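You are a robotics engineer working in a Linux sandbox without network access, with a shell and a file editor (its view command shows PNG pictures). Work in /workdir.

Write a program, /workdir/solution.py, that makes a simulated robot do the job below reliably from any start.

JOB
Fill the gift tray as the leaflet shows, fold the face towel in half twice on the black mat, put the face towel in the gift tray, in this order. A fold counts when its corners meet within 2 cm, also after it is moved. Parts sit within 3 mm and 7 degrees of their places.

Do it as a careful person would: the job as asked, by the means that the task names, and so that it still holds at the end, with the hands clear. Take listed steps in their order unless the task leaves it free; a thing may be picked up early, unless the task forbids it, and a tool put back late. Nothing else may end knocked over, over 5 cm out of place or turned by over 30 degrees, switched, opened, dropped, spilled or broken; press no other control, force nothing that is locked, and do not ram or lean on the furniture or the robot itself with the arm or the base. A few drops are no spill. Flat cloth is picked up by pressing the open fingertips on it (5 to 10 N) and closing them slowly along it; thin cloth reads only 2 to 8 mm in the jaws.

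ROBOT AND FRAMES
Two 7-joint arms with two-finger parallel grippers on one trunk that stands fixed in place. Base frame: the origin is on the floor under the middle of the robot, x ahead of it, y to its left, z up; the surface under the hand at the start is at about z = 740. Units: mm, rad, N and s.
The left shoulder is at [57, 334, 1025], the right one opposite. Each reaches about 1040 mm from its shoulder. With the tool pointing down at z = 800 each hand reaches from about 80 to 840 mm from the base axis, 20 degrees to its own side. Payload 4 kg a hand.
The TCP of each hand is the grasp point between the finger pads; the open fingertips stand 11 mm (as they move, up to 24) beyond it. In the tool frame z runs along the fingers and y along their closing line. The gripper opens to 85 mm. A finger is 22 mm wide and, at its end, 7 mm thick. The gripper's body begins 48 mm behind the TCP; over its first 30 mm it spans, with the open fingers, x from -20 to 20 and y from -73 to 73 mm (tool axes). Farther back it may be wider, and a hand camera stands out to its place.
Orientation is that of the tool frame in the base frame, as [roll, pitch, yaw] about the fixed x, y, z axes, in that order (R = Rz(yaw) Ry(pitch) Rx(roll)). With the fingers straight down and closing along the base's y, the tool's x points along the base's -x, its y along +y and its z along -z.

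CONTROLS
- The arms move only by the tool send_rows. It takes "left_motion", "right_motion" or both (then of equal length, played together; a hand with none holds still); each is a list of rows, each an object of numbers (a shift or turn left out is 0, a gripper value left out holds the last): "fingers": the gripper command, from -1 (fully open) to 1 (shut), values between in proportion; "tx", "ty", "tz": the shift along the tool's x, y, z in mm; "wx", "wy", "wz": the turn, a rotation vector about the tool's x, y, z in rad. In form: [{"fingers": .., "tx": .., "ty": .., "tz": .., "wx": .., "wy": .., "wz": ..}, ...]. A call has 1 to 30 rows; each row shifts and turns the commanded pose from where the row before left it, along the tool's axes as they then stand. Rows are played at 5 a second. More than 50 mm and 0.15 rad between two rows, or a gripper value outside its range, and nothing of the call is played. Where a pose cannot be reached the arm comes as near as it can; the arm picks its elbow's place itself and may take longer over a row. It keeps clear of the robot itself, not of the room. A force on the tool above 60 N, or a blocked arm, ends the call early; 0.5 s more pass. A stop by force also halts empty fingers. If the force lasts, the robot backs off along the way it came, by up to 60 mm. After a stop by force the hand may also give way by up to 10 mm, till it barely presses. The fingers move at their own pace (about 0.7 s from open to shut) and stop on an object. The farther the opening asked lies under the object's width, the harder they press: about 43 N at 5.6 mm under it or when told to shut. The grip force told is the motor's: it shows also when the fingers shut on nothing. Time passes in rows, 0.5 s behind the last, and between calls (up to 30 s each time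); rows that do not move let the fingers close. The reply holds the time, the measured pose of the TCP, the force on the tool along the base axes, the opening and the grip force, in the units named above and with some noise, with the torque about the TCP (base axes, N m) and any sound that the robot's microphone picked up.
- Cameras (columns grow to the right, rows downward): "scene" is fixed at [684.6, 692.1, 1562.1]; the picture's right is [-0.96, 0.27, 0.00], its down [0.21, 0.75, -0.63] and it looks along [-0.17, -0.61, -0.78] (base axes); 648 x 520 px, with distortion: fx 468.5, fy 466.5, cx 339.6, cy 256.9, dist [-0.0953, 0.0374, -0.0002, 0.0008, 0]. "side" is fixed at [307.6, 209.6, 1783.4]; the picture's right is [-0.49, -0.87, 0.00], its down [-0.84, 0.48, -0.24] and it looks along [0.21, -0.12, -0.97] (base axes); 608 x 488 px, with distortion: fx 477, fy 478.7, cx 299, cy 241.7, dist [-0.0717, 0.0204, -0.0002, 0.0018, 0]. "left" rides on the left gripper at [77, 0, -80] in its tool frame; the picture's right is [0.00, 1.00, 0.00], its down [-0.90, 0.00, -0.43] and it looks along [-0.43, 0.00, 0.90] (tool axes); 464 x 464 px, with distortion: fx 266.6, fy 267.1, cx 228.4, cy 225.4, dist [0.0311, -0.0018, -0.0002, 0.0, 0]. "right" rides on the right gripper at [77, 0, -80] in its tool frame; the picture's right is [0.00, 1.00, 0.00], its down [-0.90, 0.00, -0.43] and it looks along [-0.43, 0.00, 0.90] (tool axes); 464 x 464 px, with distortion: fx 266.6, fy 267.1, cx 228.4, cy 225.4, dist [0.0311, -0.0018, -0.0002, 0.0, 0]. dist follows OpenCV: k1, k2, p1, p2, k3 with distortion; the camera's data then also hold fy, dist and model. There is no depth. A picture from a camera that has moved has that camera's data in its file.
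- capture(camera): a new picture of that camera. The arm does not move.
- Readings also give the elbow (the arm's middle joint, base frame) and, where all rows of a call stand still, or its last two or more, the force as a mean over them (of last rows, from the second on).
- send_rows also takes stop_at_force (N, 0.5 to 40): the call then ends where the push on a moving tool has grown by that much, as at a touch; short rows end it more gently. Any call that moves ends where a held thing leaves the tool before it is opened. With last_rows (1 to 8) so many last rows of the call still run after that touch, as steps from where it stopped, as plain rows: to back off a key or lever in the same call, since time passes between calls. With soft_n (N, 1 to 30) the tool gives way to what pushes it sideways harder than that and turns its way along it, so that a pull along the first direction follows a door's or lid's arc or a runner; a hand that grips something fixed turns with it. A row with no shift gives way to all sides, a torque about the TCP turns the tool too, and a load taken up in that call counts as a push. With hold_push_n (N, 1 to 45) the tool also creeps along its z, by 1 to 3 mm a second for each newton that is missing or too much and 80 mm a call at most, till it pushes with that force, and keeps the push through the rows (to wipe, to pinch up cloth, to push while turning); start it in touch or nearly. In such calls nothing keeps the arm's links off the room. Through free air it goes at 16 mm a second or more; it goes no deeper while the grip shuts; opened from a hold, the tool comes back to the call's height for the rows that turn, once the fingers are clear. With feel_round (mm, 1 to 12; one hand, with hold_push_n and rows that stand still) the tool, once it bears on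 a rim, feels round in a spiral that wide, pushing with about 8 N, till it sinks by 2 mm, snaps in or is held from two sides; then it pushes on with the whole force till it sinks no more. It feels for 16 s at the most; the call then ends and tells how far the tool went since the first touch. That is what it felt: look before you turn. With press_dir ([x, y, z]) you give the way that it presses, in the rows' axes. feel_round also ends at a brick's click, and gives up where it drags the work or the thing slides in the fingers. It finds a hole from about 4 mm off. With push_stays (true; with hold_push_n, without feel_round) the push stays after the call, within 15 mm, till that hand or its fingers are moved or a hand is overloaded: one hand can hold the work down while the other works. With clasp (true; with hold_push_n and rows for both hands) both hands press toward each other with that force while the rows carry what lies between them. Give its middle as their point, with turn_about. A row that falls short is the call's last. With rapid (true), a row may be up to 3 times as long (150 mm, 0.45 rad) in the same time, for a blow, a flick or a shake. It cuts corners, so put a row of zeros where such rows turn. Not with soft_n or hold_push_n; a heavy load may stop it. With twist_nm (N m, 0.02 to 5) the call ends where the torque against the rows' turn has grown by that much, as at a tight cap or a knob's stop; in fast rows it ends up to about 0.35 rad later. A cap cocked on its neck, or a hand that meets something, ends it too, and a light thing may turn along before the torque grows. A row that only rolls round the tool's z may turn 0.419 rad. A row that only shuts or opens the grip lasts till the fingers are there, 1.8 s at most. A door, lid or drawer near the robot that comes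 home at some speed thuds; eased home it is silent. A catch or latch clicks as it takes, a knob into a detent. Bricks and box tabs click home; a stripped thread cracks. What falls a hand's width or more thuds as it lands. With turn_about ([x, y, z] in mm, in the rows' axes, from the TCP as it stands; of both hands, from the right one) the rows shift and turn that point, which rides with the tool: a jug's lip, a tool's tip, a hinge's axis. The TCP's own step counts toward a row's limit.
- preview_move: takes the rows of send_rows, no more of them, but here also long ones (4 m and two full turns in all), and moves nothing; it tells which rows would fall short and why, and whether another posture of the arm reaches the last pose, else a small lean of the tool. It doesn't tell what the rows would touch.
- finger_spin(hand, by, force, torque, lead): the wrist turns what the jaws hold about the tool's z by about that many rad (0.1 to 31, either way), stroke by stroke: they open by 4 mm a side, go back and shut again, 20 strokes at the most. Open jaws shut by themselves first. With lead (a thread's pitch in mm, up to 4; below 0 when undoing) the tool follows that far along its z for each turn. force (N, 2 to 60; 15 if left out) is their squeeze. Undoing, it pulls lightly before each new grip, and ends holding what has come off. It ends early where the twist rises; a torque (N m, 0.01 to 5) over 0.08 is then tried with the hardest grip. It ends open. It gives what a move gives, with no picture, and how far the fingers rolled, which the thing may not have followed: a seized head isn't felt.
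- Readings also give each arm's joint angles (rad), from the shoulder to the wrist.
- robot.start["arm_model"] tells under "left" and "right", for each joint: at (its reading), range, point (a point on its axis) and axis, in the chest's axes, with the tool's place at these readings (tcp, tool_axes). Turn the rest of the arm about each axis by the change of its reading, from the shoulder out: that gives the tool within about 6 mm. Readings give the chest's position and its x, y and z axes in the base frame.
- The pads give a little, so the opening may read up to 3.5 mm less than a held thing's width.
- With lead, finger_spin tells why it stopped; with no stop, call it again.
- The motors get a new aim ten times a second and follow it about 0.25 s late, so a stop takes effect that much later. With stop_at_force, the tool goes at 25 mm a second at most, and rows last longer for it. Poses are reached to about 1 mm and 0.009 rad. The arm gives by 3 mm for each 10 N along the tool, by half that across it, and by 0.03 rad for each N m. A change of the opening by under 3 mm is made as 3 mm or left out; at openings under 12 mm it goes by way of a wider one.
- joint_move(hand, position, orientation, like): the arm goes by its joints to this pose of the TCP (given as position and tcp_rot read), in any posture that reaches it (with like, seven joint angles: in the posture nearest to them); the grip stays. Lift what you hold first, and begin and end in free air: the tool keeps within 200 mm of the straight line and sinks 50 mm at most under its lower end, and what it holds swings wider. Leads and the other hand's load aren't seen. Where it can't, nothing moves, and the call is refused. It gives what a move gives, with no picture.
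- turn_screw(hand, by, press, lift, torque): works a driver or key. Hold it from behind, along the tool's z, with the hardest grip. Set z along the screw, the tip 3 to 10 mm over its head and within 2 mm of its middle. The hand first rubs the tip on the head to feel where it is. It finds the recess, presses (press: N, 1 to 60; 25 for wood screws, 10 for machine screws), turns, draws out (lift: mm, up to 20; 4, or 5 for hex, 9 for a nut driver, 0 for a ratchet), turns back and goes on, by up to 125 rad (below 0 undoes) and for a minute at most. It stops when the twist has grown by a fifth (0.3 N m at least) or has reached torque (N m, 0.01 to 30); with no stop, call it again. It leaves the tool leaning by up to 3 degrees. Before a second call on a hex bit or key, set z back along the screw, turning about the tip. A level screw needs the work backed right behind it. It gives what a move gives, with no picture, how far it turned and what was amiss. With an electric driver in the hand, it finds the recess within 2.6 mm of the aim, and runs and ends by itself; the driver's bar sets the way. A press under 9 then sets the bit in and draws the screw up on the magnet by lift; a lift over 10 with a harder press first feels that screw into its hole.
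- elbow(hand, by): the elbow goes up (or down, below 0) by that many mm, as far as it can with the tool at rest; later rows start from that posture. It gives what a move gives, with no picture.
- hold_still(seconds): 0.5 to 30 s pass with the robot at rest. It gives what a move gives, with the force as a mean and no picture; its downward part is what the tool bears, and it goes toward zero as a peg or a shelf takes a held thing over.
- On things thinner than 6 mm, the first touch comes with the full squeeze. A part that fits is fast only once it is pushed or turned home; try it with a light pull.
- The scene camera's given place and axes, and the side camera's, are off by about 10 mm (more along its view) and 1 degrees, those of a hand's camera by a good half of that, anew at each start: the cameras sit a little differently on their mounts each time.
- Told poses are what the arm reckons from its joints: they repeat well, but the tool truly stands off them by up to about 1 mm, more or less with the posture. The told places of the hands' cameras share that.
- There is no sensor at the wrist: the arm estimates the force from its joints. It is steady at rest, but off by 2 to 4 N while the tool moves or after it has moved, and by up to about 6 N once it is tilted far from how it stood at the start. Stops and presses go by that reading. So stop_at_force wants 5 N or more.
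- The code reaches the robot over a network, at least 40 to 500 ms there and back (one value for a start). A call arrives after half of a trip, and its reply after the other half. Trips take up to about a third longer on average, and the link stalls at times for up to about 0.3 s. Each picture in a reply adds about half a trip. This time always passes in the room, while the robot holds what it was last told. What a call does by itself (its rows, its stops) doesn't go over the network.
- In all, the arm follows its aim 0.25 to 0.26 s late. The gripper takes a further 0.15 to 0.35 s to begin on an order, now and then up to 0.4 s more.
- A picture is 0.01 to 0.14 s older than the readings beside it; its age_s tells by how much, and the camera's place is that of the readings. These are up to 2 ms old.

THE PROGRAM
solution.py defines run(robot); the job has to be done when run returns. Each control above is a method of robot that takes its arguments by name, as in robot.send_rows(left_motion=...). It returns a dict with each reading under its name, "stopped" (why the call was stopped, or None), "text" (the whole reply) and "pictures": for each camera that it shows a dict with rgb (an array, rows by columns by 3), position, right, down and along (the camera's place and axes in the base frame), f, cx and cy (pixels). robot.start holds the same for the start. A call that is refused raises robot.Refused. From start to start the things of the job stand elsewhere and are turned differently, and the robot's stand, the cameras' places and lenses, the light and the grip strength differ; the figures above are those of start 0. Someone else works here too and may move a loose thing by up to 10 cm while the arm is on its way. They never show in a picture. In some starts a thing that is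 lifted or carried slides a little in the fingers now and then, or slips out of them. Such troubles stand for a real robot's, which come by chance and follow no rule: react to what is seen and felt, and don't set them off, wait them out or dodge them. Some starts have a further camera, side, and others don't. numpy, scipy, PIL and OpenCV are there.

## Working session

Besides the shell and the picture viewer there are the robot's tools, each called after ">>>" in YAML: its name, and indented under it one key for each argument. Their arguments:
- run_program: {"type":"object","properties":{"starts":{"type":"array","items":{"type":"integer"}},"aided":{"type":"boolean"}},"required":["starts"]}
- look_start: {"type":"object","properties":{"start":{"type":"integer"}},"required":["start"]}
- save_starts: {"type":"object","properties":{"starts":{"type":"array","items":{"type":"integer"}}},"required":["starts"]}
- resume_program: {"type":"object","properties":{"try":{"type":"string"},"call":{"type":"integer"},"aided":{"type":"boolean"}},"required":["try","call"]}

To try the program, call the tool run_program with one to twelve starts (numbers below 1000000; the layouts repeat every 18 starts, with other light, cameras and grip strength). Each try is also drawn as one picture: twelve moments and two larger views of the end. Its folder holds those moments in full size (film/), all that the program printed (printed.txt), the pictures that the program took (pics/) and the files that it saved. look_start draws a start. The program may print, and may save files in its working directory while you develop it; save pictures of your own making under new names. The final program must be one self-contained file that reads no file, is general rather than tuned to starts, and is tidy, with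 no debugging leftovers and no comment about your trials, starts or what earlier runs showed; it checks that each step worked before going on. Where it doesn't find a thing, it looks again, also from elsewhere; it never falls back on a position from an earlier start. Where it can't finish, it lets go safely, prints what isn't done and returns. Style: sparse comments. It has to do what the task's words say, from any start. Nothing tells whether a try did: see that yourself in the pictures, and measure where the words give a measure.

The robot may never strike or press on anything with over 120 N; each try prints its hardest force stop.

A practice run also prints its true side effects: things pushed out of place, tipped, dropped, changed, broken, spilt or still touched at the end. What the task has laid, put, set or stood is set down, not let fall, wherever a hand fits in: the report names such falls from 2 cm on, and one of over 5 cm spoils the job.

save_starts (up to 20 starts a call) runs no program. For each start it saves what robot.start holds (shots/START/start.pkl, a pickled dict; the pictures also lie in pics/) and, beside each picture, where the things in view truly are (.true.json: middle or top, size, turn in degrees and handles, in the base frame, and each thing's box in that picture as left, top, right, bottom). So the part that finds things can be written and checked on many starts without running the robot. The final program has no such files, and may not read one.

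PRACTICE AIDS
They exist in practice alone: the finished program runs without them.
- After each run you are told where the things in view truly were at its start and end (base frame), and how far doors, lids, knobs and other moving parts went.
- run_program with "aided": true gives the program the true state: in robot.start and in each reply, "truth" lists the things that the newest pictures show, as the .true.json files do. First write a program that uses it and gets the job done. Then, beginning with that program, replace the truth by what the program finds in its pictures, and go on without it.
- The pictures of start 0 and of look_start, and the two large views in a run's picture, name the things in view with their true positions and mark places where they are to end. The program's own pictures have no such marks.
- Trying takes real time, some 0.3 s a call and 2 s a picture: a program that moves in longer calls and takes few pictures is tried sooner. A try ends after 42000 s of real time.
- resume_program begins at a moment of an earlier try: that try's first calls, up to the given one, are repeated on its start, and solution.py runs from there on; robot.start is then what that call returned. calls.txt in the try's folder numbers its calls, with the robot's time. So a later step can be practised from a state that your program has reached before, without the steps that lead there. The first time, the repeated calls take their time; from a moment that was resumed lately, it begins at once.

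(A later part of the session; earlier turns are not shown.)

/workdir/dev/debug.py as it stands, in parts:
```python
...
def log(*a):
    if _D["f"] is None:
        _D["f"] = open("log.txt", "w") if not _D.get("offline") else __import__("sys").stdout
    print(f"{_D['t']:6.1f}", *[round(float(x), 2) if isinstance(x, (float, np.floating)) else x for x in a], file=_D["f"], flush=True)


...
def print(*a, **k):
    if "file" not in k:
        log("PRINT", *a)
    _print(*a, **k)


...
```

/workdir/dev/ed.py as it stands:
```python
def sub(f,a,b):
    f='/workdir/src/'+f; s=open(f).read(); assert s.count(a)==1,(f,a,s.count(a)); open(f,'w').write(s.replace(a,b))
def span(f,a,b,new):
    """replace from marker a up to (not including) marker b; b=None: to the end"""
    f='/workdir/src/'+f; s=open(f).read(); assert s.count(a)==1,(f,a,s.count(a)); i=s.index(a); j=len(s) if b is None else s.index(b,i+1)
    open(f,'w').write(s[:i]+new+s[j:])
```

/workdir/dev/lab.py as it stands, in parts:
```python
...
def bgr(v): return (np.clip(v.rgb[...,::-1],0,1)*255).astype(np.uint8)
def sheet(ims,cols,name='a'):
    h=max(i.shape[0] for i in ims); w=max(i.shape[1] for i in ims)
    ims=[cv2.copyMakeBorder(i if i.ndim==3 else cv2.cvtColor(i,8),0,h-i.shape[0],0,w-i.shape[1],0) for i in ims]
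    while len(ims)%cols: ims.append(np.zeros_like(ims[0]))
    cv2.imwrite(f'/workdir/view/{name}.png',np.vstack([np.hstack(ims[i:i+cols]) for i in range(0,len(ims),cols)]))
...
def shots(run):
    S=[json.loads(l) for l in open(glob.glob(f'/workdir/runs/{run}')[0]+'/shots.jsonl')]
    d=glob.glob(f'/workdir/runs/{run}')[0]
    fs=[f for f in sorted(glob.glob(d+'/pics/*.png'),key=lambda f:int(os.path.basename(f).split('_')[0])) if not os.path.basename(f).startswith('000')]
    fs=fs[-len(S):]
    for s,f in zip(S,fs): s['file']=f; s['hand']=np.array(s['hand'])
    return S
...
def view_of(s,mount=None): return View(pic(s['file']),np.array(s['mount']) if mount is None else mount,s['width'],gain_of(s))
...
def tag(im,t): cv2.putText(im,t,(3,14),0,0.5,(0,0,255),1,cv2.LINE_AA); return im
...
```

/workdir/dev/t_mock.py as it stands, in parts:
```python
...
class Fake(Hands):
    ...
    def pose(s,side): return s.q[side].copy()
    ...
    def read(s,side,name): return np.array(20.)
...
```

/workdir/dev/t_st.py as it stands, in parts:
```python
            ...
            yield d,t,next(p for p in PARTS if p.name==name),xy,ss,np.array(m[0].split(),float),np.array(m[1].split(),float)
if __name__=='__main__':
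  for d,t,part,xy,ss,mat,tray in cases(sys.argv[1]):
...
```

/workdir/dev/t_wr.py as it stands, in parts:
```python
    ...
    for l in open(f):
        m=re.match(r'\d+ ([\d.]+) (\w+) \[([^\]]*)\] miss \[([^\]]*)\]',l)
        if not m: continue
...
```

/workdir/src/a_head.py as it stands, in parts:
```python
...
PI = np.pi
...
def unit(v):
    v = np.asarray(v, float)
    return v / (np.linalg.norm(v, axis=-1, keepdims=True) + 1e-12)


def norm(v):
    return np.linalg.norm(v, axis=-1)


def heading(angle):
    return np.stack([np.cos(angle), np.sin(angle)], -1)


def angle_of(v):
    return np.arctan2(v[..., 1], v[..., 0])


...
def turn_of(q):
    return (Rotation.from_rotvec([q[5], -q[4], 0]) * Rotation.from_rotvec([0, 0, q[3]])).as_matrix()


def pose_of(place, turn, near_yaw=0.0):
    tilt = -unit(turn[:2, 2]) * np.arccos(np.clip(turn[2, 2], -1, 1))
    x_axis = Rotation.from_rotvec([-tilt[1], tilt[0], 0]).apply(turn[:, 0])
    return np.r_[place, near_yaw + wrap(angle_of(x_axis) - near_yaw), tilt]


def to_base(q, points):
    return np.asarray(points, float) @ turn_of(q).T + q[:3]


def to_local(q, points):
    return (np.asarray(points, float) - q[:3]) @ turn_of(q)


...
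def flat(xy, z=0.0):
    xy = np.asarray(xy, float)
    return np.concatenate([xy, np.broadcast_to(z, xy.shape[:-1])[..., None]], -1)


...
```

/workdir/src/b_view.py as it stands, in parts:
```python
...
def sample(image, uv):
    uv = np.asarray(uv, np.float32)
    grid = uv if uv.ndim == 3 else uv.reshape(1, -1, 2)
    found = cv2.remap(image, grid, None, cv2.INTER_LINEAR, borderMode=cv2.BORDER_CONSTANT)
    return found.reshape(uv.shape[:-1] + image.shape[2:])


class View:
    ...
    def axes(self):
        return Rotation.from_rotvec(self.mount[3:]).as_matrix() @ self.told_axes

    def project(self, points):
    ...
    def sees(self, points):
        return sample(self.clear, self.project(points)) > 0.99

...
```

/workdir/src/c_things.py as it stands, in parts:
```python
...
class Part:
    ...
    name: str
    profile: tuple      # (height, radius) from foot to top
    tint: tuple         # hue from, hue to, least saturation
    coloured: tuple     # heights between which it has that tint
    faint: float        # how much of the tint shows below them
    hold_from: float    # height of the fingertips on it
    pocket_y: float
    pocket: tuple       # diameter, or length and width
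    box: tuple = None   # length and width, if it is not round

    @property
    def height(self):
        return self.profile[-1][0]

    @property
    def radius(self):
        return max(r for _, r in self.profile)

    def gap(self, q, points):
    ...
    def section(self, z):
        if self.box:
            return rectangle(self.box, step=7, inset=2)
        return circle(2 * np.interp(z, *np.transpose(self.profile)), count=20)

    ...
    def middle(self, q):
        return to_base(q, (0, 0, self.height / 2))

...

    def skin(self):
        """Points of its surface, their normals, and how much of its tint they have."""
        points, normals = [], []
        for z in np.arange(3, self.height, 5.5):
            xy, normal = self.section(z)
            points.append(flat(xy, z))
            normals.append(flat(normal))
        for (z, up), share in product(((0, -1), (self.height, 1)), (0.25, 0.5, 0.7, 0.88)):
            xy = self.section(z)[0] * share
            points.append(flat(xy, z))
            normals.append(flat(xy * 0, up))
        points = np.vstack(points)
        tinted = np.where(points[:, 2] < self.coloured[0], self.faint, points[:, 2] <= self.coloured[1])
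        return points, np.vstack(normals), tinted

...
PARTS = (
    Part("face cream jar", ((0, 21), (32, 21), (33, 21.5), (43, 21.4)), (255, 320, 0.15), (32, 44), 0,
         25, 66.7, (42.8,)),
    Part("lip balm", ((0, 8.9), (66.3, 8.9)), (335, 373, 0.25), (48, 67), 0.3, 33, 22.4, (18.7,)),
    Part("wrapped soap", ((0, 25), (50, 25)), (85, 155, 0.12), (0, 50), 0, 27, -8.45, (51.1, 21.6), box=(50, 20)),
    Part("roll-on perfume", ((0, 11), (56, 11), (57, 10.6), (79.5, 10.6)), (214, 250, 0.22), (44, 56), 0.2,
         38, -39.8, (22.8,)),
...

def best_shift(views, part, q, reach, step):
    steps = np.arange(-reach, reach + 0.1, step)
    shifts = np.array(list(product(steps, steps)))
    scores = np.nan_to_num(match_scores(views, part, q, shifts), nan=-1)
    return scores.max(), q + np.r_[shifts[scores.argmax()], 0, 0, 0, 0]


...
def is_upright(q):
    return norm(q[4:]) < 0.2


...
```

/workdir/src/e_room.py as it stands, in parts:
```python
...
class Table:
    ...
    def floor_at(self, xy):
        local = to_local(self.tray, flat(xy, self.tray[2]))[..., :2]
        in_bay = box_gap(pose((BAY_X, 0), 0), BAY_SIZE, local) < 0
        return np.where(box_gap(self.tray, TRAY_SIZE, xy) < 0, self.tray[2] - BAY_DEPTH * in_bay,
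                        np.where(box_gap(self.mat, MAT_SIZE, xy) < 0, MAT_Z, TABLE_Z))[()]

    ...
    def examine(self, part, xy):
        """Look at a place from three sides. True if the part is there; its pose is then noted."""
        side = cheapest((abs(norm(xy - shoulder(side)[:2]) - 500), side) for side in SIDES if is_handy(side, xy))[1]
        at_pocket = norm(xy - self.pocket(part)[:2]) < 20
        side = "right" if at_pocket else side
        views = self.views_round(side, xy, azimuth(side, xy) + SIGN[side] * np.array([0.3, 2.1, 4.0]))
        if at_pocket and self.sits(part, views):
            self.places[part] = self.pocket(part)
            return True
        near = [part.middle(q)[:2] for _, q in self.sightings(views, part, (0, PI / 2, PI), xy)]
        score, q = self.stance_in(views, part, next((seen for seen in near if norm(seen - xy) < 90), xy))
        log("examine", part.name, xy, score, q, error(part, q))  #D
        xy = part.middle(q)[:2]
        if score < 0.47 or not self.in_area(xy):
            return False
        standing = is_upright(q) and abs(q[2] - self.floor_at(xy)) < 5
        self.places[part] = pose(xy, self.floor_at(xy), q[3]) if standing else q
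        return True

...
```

```bash
cd /workdir && sed -n '/^def fit_part/,$p' src/c_things.py; cat > dev/t_lb.py <<'E'
exec(open('/workdir/dev/lab.py').read())
name=os.environ.get('PART','lip balm')
size=300; ims=[]
for arg in sys.argv[1:]:
    run,_,sel=arg.partition(':'); S=shots(run)
    for t in map(float,sel.split(',')):
        i=min(range(len(S)),key=lambda i:abs(S[i]['t']-t))
        for s in S[i-2:i+1]:
            v=view_of(s); c=np.array(s['truth'][name]['centre']); uv=v.project(c); n=100*v.lens[0,0]/((c-v.eye)@v.axes[2]); k=size/n
            M=np.array([[-k,0,size/2+k*uv[0]],[0,-k,size/2+k*uv[1]]])
            ims.append(tag(cv2.warpAffine(bgr(v),M,(size,size),flags=cv2.INTER_CUBIC),f"{run} {s['t']:.0f}"))
        print(s['truth'][name])
sheet(ims,6)
E
python dev/t_lb.py 037_start46:171.7,271.1 030_start27:161.5,216.2 037_start36:294.3,376.8
```

```text
def fit_part(views, part, q, spread=None, rims_only=False):
    """The pose refined by the part's edges, and the share of them that is seen."""
    def outline(view, at):
        points, tangents, outward = part.silhouette(view, at)
        used = (tangents[:, 2] == 0) & (points[:, 2] > 0) | (not rims_only)
        yield view.rgb, points[used], tangents[used], outward[used]

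    if spread is None:
        spread = (5, 5, 0.01, 0.2, 1e-4, 1e-4) if is_upright(q) else (5, 5, 4, 0.15, 0.15, 0.15)
    return fit_outline(views, outline, q, np.multiply(spread, (1, 1, 1, 1 if part.box else 1e-4, 1, 1)), (4, 2.5, 2))


def rated_fit(views, part, q):
    """(score, pose) of a part that may be turned in any way, fitted from q."""
    for _ in range(2):
        q, share = fit_part(views, part, q, (5, 5, 5, 0.2, 0.2, 0.2))
    return (best_shift(views, part, q, 0, 1)[0] + 2 * share) / 3, q


def nudges(part, q):
    """Poses near q: slid along the part, lifted, and turned about its middle."""
    middle, axis = np.r_[part.middle(q), 0, 0, 0], turn_of(q)[:, 2]
    for sense in (1, -1):
        for change in (np.r_[8 * axis, 0, 0, 0], (0, 0, 5, 0, 0, 0), (0, 0, 0, 0.2, 0, 0),
                       np.r_[0, 0, 0, 0, 0.25 * unit(axis[:2])]):
            yield carried(q, middle, middle + np.multiply(change, sense))


def find_mat(views):
    grid = Grid((150, -450), (950, 550), 5)
    val, seen = grid.plan(views, lambda view: view.val / np.percentile(view.val[view.clear > 0], 85), MAT_Z)
    sat, _ = grid.plan(views, lambda view: view.sat, MAT_Z)
    likeness = np.clip((0.6 - val) / 0.12, -1, 1) * seen * (sat < 0.25)
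    score, xy, yaw = find_rectangle(grid, likeness.astype(np.float32), MAT_SIZE, np.arange(-0.3, 0.31, 0.05))
    return pose(xy, MAT_Z, yaw) if score > 0.4 else None


def mat_outline(view, q):
    points, normals = rectangle(MAT_SIZE, step=8)
    bare = np.max([sample(view.sat, view.project(to_base(q, flat(points + normals * out)))) for out in (-12, 12)], 0)
    points, normals = points[bare < 0.2], normals[bare < 0.2]
    yield view.val, flat(points), flat(across(normals)), flat(normals)


def tray_top(mat, tray):
    """The height of the tray's top, which is a little more where it stands partly on the mat."""
    rim = to_base(tray, flat(rectangle(TRAY_SIZE, step=20)[0]))[:, :2]
    return TABLE_Z + TRAY_HEIGHT + 1.5 * (box_gap(mat, MAT_SIZE, rim) < 0).any()


def tray_outline(filled):
    """The tray's edges for fit_outline, without the pockets of the parts in `filled`."""
    def outline(view, q):
        eye = to_local(q, view.eye)[:2]
        shapes = []
        for size, centre, image in ((TRAY_SIZE, (0, 0), view.rgb), (BAY_SIZE, (BAY_X, 0), view.val)):
            points, normals = rectangle(size, centre, step=10)
            far = np.sum((points - eye) * normals, 1) > 10
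            shapes.append((image, points[far], normals[far]))
        for part in PARTS:
            centre = (POCKET_X, part.pocket_y)
            if part not in filled:
                shapes.append((view.val, *(rectangle(part.pocket, centre, step=4) if part.box
                                           else circle(part.pocket[0], centre))))
        for image, points, normals in shapes:
            yield image, flat(points), flat(across(normals)), flat(normals)

    return outline


def find_tray(views, filled):
    grid = Grid((150, -750), (950, 300), 4)
    top = TABLE_Z + TRAY_HEIGHT
    wood, seen = grid.plan(views, lambda view: view.tint(20, 70, 0.17, 0.2) * band(view.sat, -9, 0.62, 0.1), top - 8)
    score, xy, yaw = find_rectangle(grid, ((2 * wood - 1) * seen).astype(np.float32), TRAY_SIZE,
                                    np.arange(0, PI, 0.05))
    if score < 0.5:
        return None
    fits = [fit_outline(views, tray_outline(filled), pose(xy, top + 1, yaw + flip),
                        (10, 10, 3, 0.05, 0.003, 0.003), (8, 5, 3, 2)) for flip in (0, PI)]
    return max(fits, key=lambda fit: fit[1])[0]
{'name': 'lip balm', 'centre': [535.0, -197.0, 756.0], 'size': [18.0, 18.0, 67.0], 'yaw': 66.0, 'tilt': 90, 'foot_top_z': [744.0, 767.0]}
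{'name': 'lip balm', 'centre': [579.0, -344.0, 786.0], 'size': [18.0, 18.0, 67.0], 'yaw': 103.0, 'tilt': 180, 'foot_top_z': [752.0, 819.0]}
{'name': 'lip balm', 'centre': [366.0, -136.0, 751.0], 'size': [18.0, 18.0, 67.0], 'yaw': 1.0, 'tilt': 90, 'foot_top_z': [740.0, 762.0]}
{'name': 'lip balm', 'centre': [435.0, -94.0, 751.0], 'size': [18.0, 18.0, 67.0], 'yaw': 25.0, 'tilt': 90, 'foot_top_z': [738.0, 764.0]}
{'name': 'lip balm', 'centre': [450.0, 228.0, 775.0], 'size': [18.0, 18.0, 67.0], 'yaw': 78.0, 'tilt': 0, 'foot_top_z': [742.0, 809.0]}
{'name': 'lip balm', 'centre': [535.0, -51.0, 781.0], 'size': [18.0, 18.0, 67.0], 'yaw': 7.0, 'tilt': 1, 'foot_top_z': [747.0, 815.0]}
```

View /workdir/view/a.png

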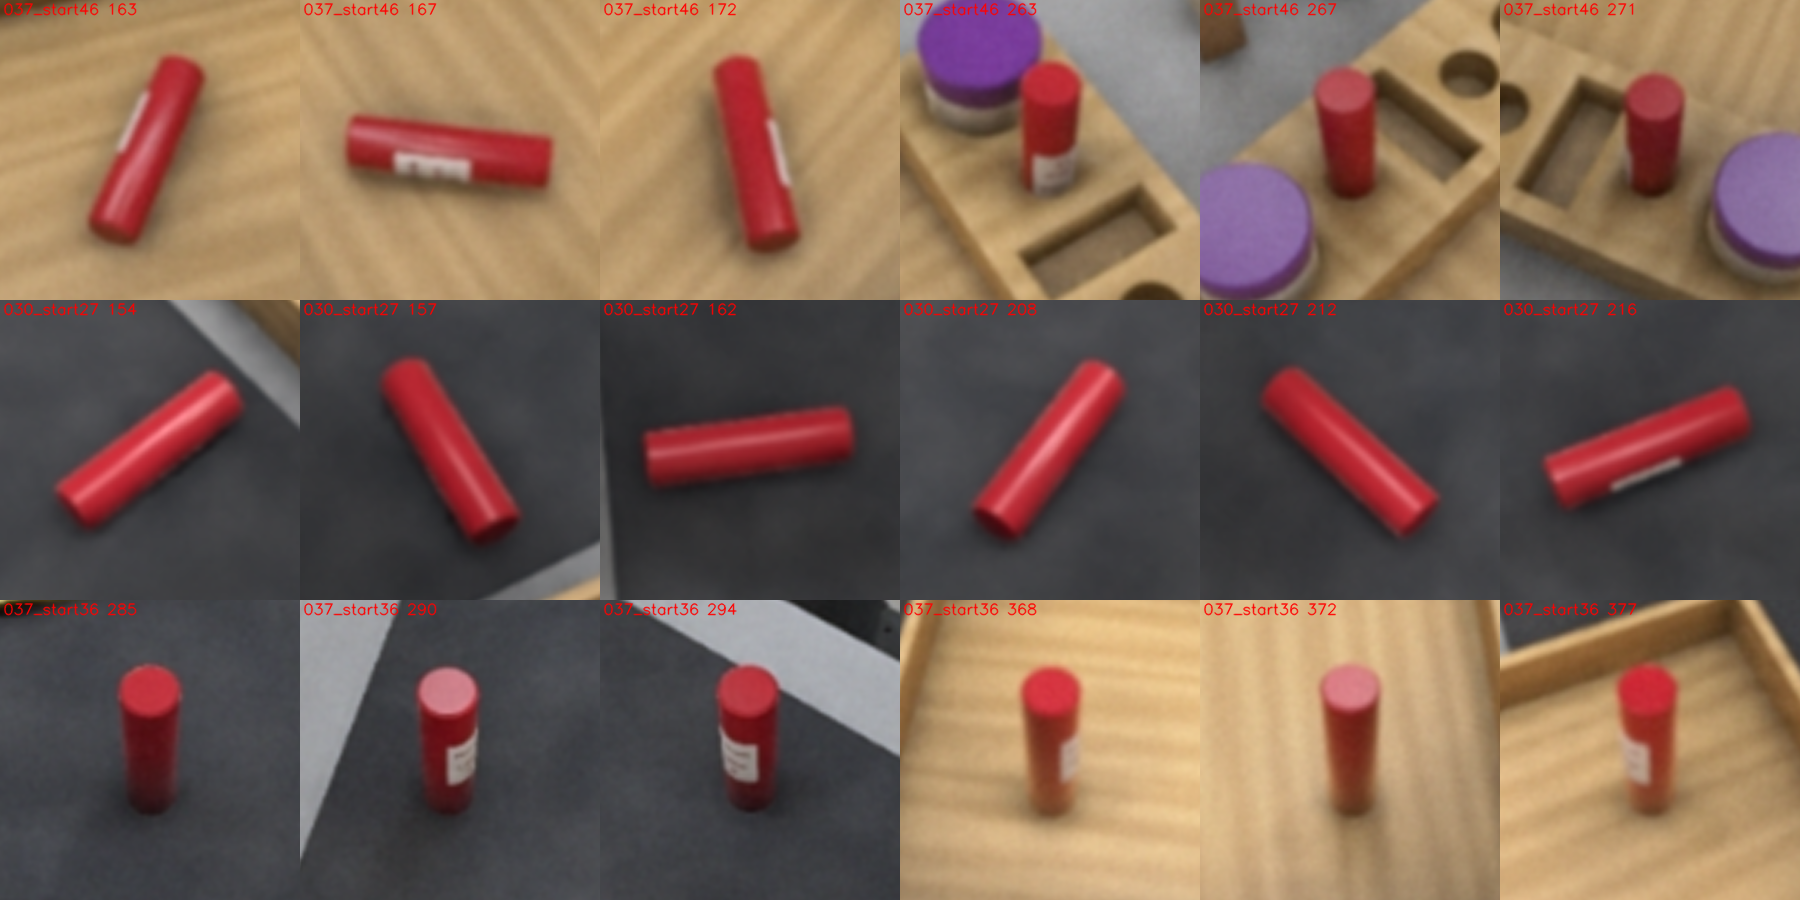

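```bash
cd /workdir && grep "examine wrapped\|measure.*wrapped.*tilt [1-9][0-9]" runs/03*/log.txt runs/02[6-9]*/log.txt | cut -c1-190; PART="wrapped soap" python dev/t_lb.py 037_start39:$(grep "examine wrapped" runs/037_start39/log.txt | awk '{print $1}' | paste -sd,) 037_start50:$(grep "examine wrapped" runs/037_start50/log.txt | awk '{print $1}' | paste -sd,) 037_start49:$(grep "measure.* wrapped" runs/037_start49/log.txt | awk '{print $1}' | paste -sd,) 037_start38:$(grep "measure.* wrapped" runs/037_start38/log.txt | awk '{print $1}' | paste -sd,)
```

```text
runs/030_start27/log.txt: 332.0 examine wrapped soap [ 276.84 -119.34] 0.79 [ 279.06 -119.39  743.47    0.84   -0.02   -0.01] err [-0.6 -0.1  1.5] tilt 0 dyaw 0.4
runs/037_start39/log.txt: 267.2 examine wrapped soap [ 479.34 -131.23] 0.73 [ 478.5  -130.9   746.18    1.69   -0.01    0.01] err [-0.2 -0.2  0.2] tilt 1 dyaw -1.2
runs/037_start50/log.txt: 330.8 examine wrapped soap [291.75   0.07] 0.69 [270.    13.97 752.09   1.    -1.37   0.74] err [0.  1.1 0.4] tilt 90 dyaw -5.0
runs/037_start50/log.txt: 351.8 measure right wrapped soap 0.96 0.75 0.98 [269.41  12.63 754.05   0.98  -1.38   0.73] err [-0.5 -0.1  2.3] tilt 90 dyaw -5.6
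runs/037_start50/log.txt: 379.0 measure right wrapped soap 0.98 0.68 0.98 [334.68  -6.98 742.     0.68   0.    -0.  ] err [-0.3  0.  -0. ] tilt 180 dyaw 0.0
runs/029_start1/log.txt: 300.8 examine wrapped soap [ 534.74 -213.64] 0.79 [ 534.92 -212.12  741.56    2.17    0.01   -0.01] err [ 0.7 -0.8 -0.4] tilt 0 dyaw 0.4
runs/029_start10/log.txt: 226.7 examine wrapped soap [429.82 -11.42] 0.84 [430.94 -10.68 741.95  -0.07  -0.02  -0.  ] err [-0.6 -0.6 -0.1] tilt 0 dyaw 0.0
runs/029_start10/log.txt: 274.0 examine wrapped soap [ 523.37 -274.07] 0.7 [ 523.75 -273.08  746.11    2.16    0.01   -0.  ] err [-0.4 -1.   0.1] tilt 0 dyaw 1.9
{'name': 'wrapped soap', 'centre': [479.0, -131.0, 771.0], 'size': [20.0, 50.0, 50.0], 'yaw': -172.0, 'tilt': 1, 'foot_top_z': [746.0, 797.0]}
{'name': 'wrapped soap', 'centre': [292.0, 1.0, 752.0], 'size': [20.0, 50.0, 50.0], 'yaw': 152.0, 'tilt': 90, 'foot_top_z': [742.0, 762.0]}
{'name': 'wrapped soap', 'centre': [685.0, 433.0, 765.0], 'size': [20.0, 50.0, 50.0], 'yaw': -159.0, 'tilt': 0, 'foot_top_z': [740.0, 790.0]}
{'name': 'wrapped soap', 'centre': [458.0, 71.0, 767.0], 'size': [20.0, 50.0, 50.0], 'yaw': -158.0, 'tilt': 0, 'foot_top_z': [742.0, 792.0]}
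{'name': 'wrapped soap', 'centre': [486.0, 246.0, 765.0], 'size': [20.0, 50.0, 50.0], 'yaw': -91.0, 'tilt': 0, 'foot_top_z': [740.0, 790.0]}
{'name': 'wrapped soap', 'centre': [331.0, -104.0, 767.0], 'size': [20.0, 50.0, 50.0], 'yaw': -90.0, 'tilt': 0, 'foot_top_z': [742.0, 792.0]}
```

View /workdir/view/a.png

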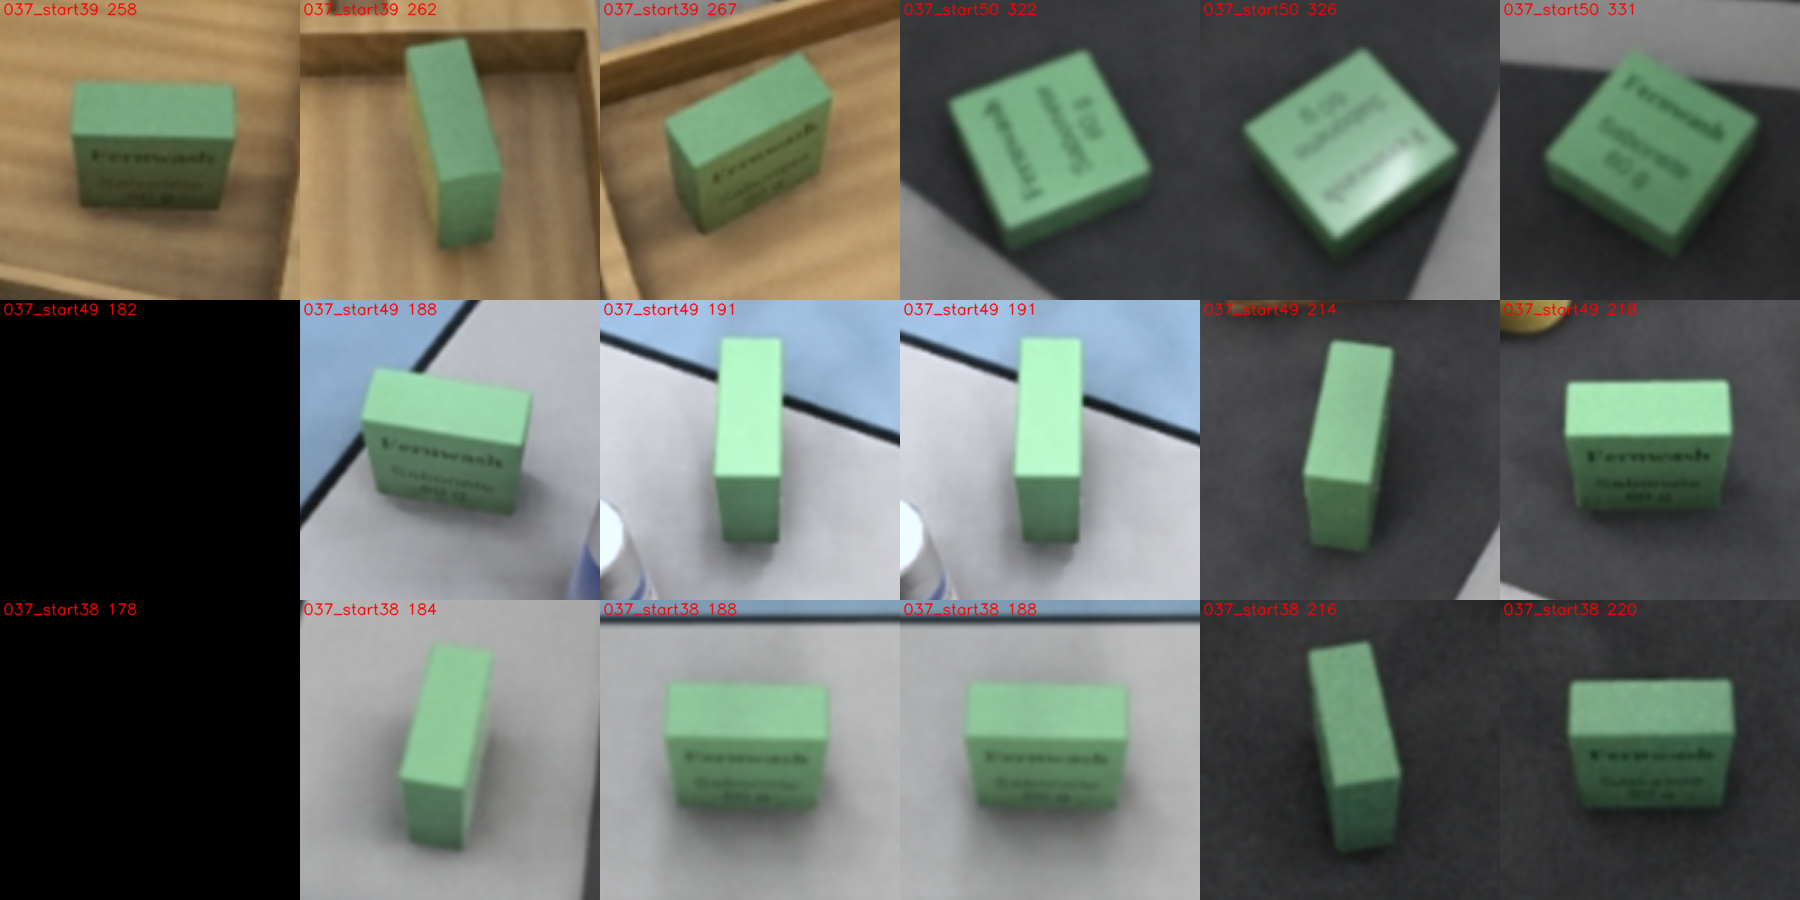

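```bash
cd /workdir && sed -n '/^class View/,/^class Grid/p' src/b_view.py; cat > dev/t_unroll.py <<'E'
exec(open('/workdir/dev/lab.py').read())
import re
def cases(name,kinds=('examine',),runs='0[23]*'):
    for f in sorted(glob.glob(f'/workdir/runs/{runs}/log.txt')):
        run=f.split('/')[-2]; S=None
        for l in open(f):
            m=re.match(r'\s*([\d.]+) (examine|measure) (?:\w+ )?'+name+r' .*?(\[[^\]]*\]) err .* tilt (\d+)',l)
            if m and m[2] in kinds:
                S=S or shots(run); t=float(m[1]); i=max(i for i in range(len(S)) if S[i]['t']<=t+0.05)
                q=np.array(re.findall(r'\[([^\]]*)\]',l.split(' err ')[0])[-1].split(),float)
                yield run,t,[view_of(s) for s in S[i-(2 if m[2]=='examine' else 1):i+1]],q,int(m[4]),S[i]['truth'][name]
if __name__=='__main__':
  ims=[]
  for part in PARTS[1:3]:
    for run,t,vs,q,tilt,_ in cases(part.name):
        zs=np.arange(70,-4,-0.5); row=[]
        for v in vs:
            if part.box:
                sg=np.sign(to_local(q,v.eye)[1]); xy=np.stack([np.arange(-27,27,0.5)*-sg,np.full(108,10.*sg)],-1)
            else:
                xy=part.radius*heading(angle_of(to_local(q,v.eye))+np.linspace(-1.4,1.4,108))
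            P=flat(xy[None].repeat(len(zs),0),zs[:,None])
            im=(np.clip(sample(v.rgb,v.project(to_base(q,P)))[...,::-1],0,1)*255).astype(np.uint8).copy()
            for z in range(0,70,10): im[int((70-z)*2),:6]=(255,255,0)
            row.append(im)
        ims.append(tag(np.hstack(row),f'{run} {t} tilt {tilt}'))
  sheet(ims,4)
E
python dev/t_unroll.py
```

```text
class View:
    """A hand camera's picture. `mount` is that camera's shift and turn from its told place."""

    def __init__(self, picture, mount, opening, gain=1.0):
        self.mount = mount
        self.told_eye = np.array(picture["position"], float)
        self.told_axes = np.array([picture["right"], picture["down"], picture["along"]], float)
        self.lens = np.array([[picture["f"], 0, picture["cx"]],
                              [0, picture.get("fy", picture["f"]), picture["cy"]], [0, 0, 1.0]])
        self.dist = np.array(picture.get("dist", np.zeros(5)), float)
        self.rgb = cv2.GaussianBlur((picture["rgb"] / 255 * gain).astype(np.float32), (0, 0), 0.6)
        self.clear = self.past_fingers(self.rgb.shape[:2], opening)
        self.hue, self.sat, self.val = cv2.split(cv2.cvtColor(self.rgb, cv2.COLOR_RGB2HSV))
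        self.tints = {}

    def past_fingers(self, shape, opening):
        """1 where the gripper does not block the view."""
        inner = opening / 250
        finger = np.array([[inner - 0.05, 0.2], [inner, 0.13], [inner + 0.16, 0.13], [inner + 0.45, 0.4],
                           [2, 0.4], [2, 2], [0, 2], [0, 0.66], [inner - 0.05, 0.66], [inner - 0.02, 0.45],
                           [inner - 0.05, 0.33]])
        clear = np.zeros(shape, np.float32)
        clear[2:-2, 2:-2] = 1
        for side in (1, -1):
            corners = finger * [side, 1] * np.diag(self.lens)[:2] + self.lens[:2, 2]
            cv2.fillPoly(clear, [corners.astype(np.int32)], 0)
        return clear

    @property
    def eye(self):
        return self.told_eye + self.mount[:3] @ self.told_axes

    @property
    def axes(self):
        return Rotation.from_rotvec(self.mount[3:]).as_matrix() @ self.told_axes

    def project(self, points):
        seen = (np.asarray(points, float) - self.eye) @ self.axes.T
        x, y = np.moveaxis(np.clip(seen[..., :2] / np.maximum(seen[..., 2:], 1e-3), -1.6, 1.6), -1, 0)
        k1, k2, p1, p2, k3 = self.dist
        r2 = x * x + y * y
        gain = 1 + r2 * (k1 + r2 * (k2 + r2 * k3))
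        bent = np.stack([x * gain + 2 * p1 * x * y + p2 * (r2 + 2 * x * x),
                         y * gain + 2 * p2 * x * y + p1 * (r2 + 2 * y * y)], -1)
        return bent * np.diag(self.lens)[:2] + self.lens[:2, 2]

    def on_plane(self, uv, z):
        ideal = cv2.undistortPoints(np.asarray(uv, float).reshape(-1, 1, 2), self.lens, self.dist)[:, 0]
        rays = flat(ideal, 1.0) @ self.axes
        return self.eye + rays * (z - self.eye[2]) / np.minimum(rays[:, 2:], -0.05)

    def sees(self, points):
        return sample(self.clear, self.project(points)) > 0.99

    def without(self, bodies):
        """This view with what lies behind the hulls of some point sets left out."""
        view = copy(self)
        view.clear = self.clear.copy()
        for points in bodies:
            hull = cv2.convexHull(np.round(self.project(points)).astype(np.int32))
            cv2.fillConvexPoly(view.clear, hull, 0)
            cv2.polylines(view.clear, [hull], True, 0, 3)
        return view

    def tint(self, low, high, sat, val=0.12):
        """0 to 1: how well each pixel lies in a range of hues, in degrees."""
        key = (low, high, sat, val)
        if key not in self.tints:
            hue = (self.hue - low + 30) % 360 - 30
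            self.tints[key] = band(hue, 0, high - low, 4) * band(self.sat, sat, 9, 0.1) * band(self.val, val, 9, 0.06)
        return self.tints[key]


class Grid:
```

View /workdir/view/a.png

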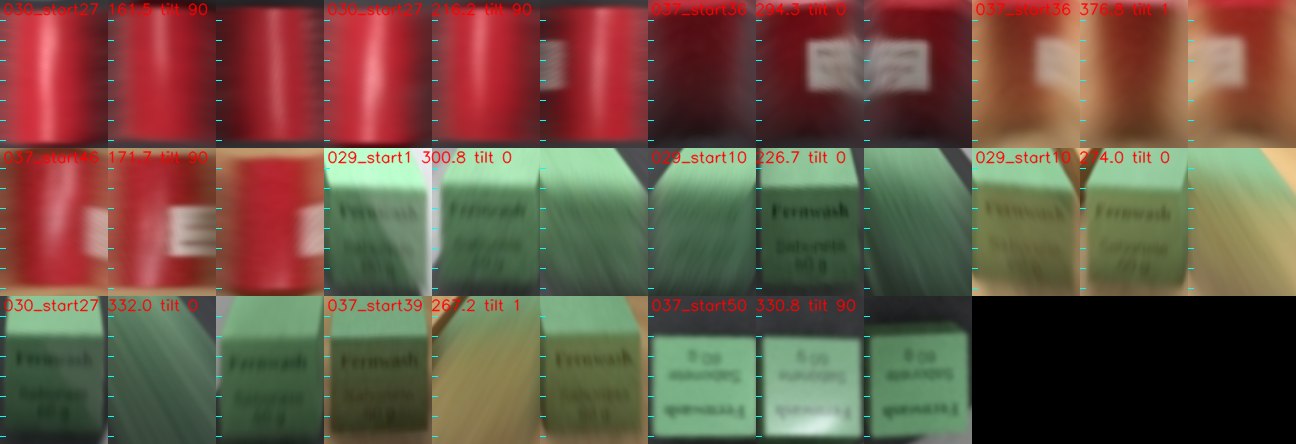

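```bash
cd /workdir && cat > /tmp/e1.py <<'E'
exec(open('/workdir/dev/ed.py').read())
sub('c_things.py','''    box: tuple = None   # length and width, if it is not round
''','''    box: tuple = None   # length and width, if it is not round
    label: tuple = ()   # (height, lightness) of its print, if only that tells its top from its foot
''')
sub('c_things.py','''    def skin(self):''','''    def twins(self, q):
        """q and the other poses in which only its label would look different."""
        for angle in np.arange(0.001, 2 * PI, PI / 2 if self.box else PI):
            turn = turn_of(q) @ Rotation.from_rotvec((0, angle, 0)).as_matrix()
            yield pose_of(self.middle(q) - turn[:, 2] * self.height / 2, turn)

    def skin(self):''')
sub('c_things.py','''(48, 67), 0.3, 33, 22.4, (18.7,)),''','''(48, 67), 0.3,
         33, 22.4, (18.7,), label=((10, 0.5), (21, -1), (45, 1), (56, -0.5))),''')
sub('c_things.py','''(0, 50), 0, 27, -8.45, (51.1, 21.6), box=(50, 20)),''','''(0, 50), 0,
         27, -8.45, (51.1, 21.6), box=(50, 20), label=((20, -0.5), (29, 1), (38.5, -1), (45, 0.5))),''')
sub('c_things.py','''def best_shift(''','''def label_score(views, part, q):
    """How well the print on a part agrees with this pose."""
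    total, weights = 0.0, 0.1
    for view, (z, lightness) in product(views, part.label):
        xy, normals = part.section(z)
        points = to_base(q, flat(xy, z))
        facing = np.maximum(normals @ unit(to_local(q, view.eye))[:2] - 0.1, 0) * view.sees(part.middle(q))
        total += lightness * facing @ np.log(sample(view.rgb[..., 1], view.project(points)) + 0.1)
        weights += facing.sum() / len(part.label)
    return total / weights


def best_shift(''')
sub('e_room.py','''        standing = is_upright(q) and abs(q[2] - self.floor_at(xy)) < 5
''','''        if part.label:
            top = turn_of(self.places.get(part, np.zeros(6)))[:, 2]
            log("   twins", [f"{label_score(views, part, twin):.3f}/{np.rad2deg(norm(twin[4:])):.0f}" for twin in part.twins(q)])  #D
            q = max(part.twins(q), key=lambda twin: label_score(views, part, twin) + 0.02 * top @ turn_of(twin)[:, 2])
        standing = is_upright(q) and abs(q[2] - self.floor_at(xy)) < 5
''')
E
python /tmp/e1.py; cat > dev/t_lab.py <<'E'
__name__='x'
exec(open('/workdir/dev/t_unroll.py').read())
for part in PARTS[1:3]:
    for run,t,vs,q,tilt,tr in cases(part.name):
        print(part.name,run,t,tilt,[f"{label_score(vs, part, w):.3f}/{np.rad2deg(norm(w[4:])):.0f}" for w in part.twins(q)])
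    out=[]
    for run,t,vs,q,tilt,tr in cases(part.name,('measure',),'03[67]*'):
        out.append(f"{tilt}:"+'/'.join(f"{label_score(vs, part, w):.2f}" for w in part.twins(q)))
    print(*out)
E
python dev/t_lab.py
```

```text
lip balm 030_start27 161.5 90 ['0.022/89', '-0.023/91']
lip balm 030_start27 216.2 90 ['0.054/90', '-0.059/90']
lip balm 037_start36 294.3 0 ['0.417/1', '-0.414/179']
lip balm 037_start36 376.8 1 ['0.137/1', '-0.136/179']
lip balm 037_start46 171.7 90 ['-0.202/90', '0.198/90']
0:0.25/-0.26 0:0.09/-0.09 0:0.17/-0.17 1:-0.04/0.04 0:0.33/-0.33 0:0.28/-0.28 0:0.01/-0.01 0:0.32/-0.31 0:0.19/-0.19 0:0.27/-0.27 0:0.19/-0.20 0:0.47/-0.46 0:0.50/-0.50 0:0.06/-0.07 0:0.03/-0.03 0:0.68/-0.68 0:0.01/-0.01 0:0.60/-0.58 90:-0.15/0.14 180:-0.06/0.06 0:0.18/-0.17 0:0.05/-0.06 0:0.18/-0.18 0:0.43/-0.43 0:0.51/-0.51 0:0.05/-0.05 0:0.16/-0.16 0:-0.01/0.00
wrapped soap 029_start1 300.8 0 ['0.100/1', '-0.001/91', '-0.054/179', '0.009/89']
wrapped soap 029_start10 226.7 0 ['0.098/1', '0.005/91', '-0.034/179', '-0.004/89']
wrapped soap 029_start10 274.0 0 ['0.092/1', '0.004/90', '-0.023/179', '0.001/90']
wrapped soap 030_start27 332.0 0 ['0.115/1', '0.002/91', '-0.060/179', '0.005/89']
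wrapped soap 037_start39 267.2 1 ['0.112/1', '0.006/89', '-0.054/179', '0.003/91']
wrapped soap 037_start50 330.8 90 ['-0.038/89', '0.024/94', '0.137/91', '-0.002/86']
0:0.13/0.01/-0.01/-0.00 0:0.09/-0.00/-0.05/0.01 0:0.11/-0.01/-0.03/0.01 0:0.11/-0.00/-0.07/0.00 0:0.09/0.01/-0.03/-0.00 0:0.11/-0.01/-0.03/0.01 0:0.09/-0.00/-0.02/0.00 0:0.11/0.00/-0.04/0.02 1:0.11/0.00/-0.06/0.01 0:0.12/0.01/-0.04/-0.00 0:0.07/0.01/-0.04/0.00 0:0.09/0.02/-0.04/0.01 0:0.09/0.00/-0.07/0.00 0:0.08/0.01/-0.05/0.00 0:0.13/0.01/-0.05/0.01 0:0.10/0.02/-0.04/0.01 0:0.10/0.00/-0.02/-0.00 0:0.11/0.01/-0.02/0.00 0:0.13/-0.00/-0.08/0.01 0:0.13/0.02/-0.06/0.01 0:0.08/-0.00/-0.05/0.01 90:-0.04/0.03/0.15/0.00 180:0.02/0.01/0.04/-0.00 0:0.12/0.02/-0.02/-0.02 0:0.13/-0.00/-0.06/0.01
```

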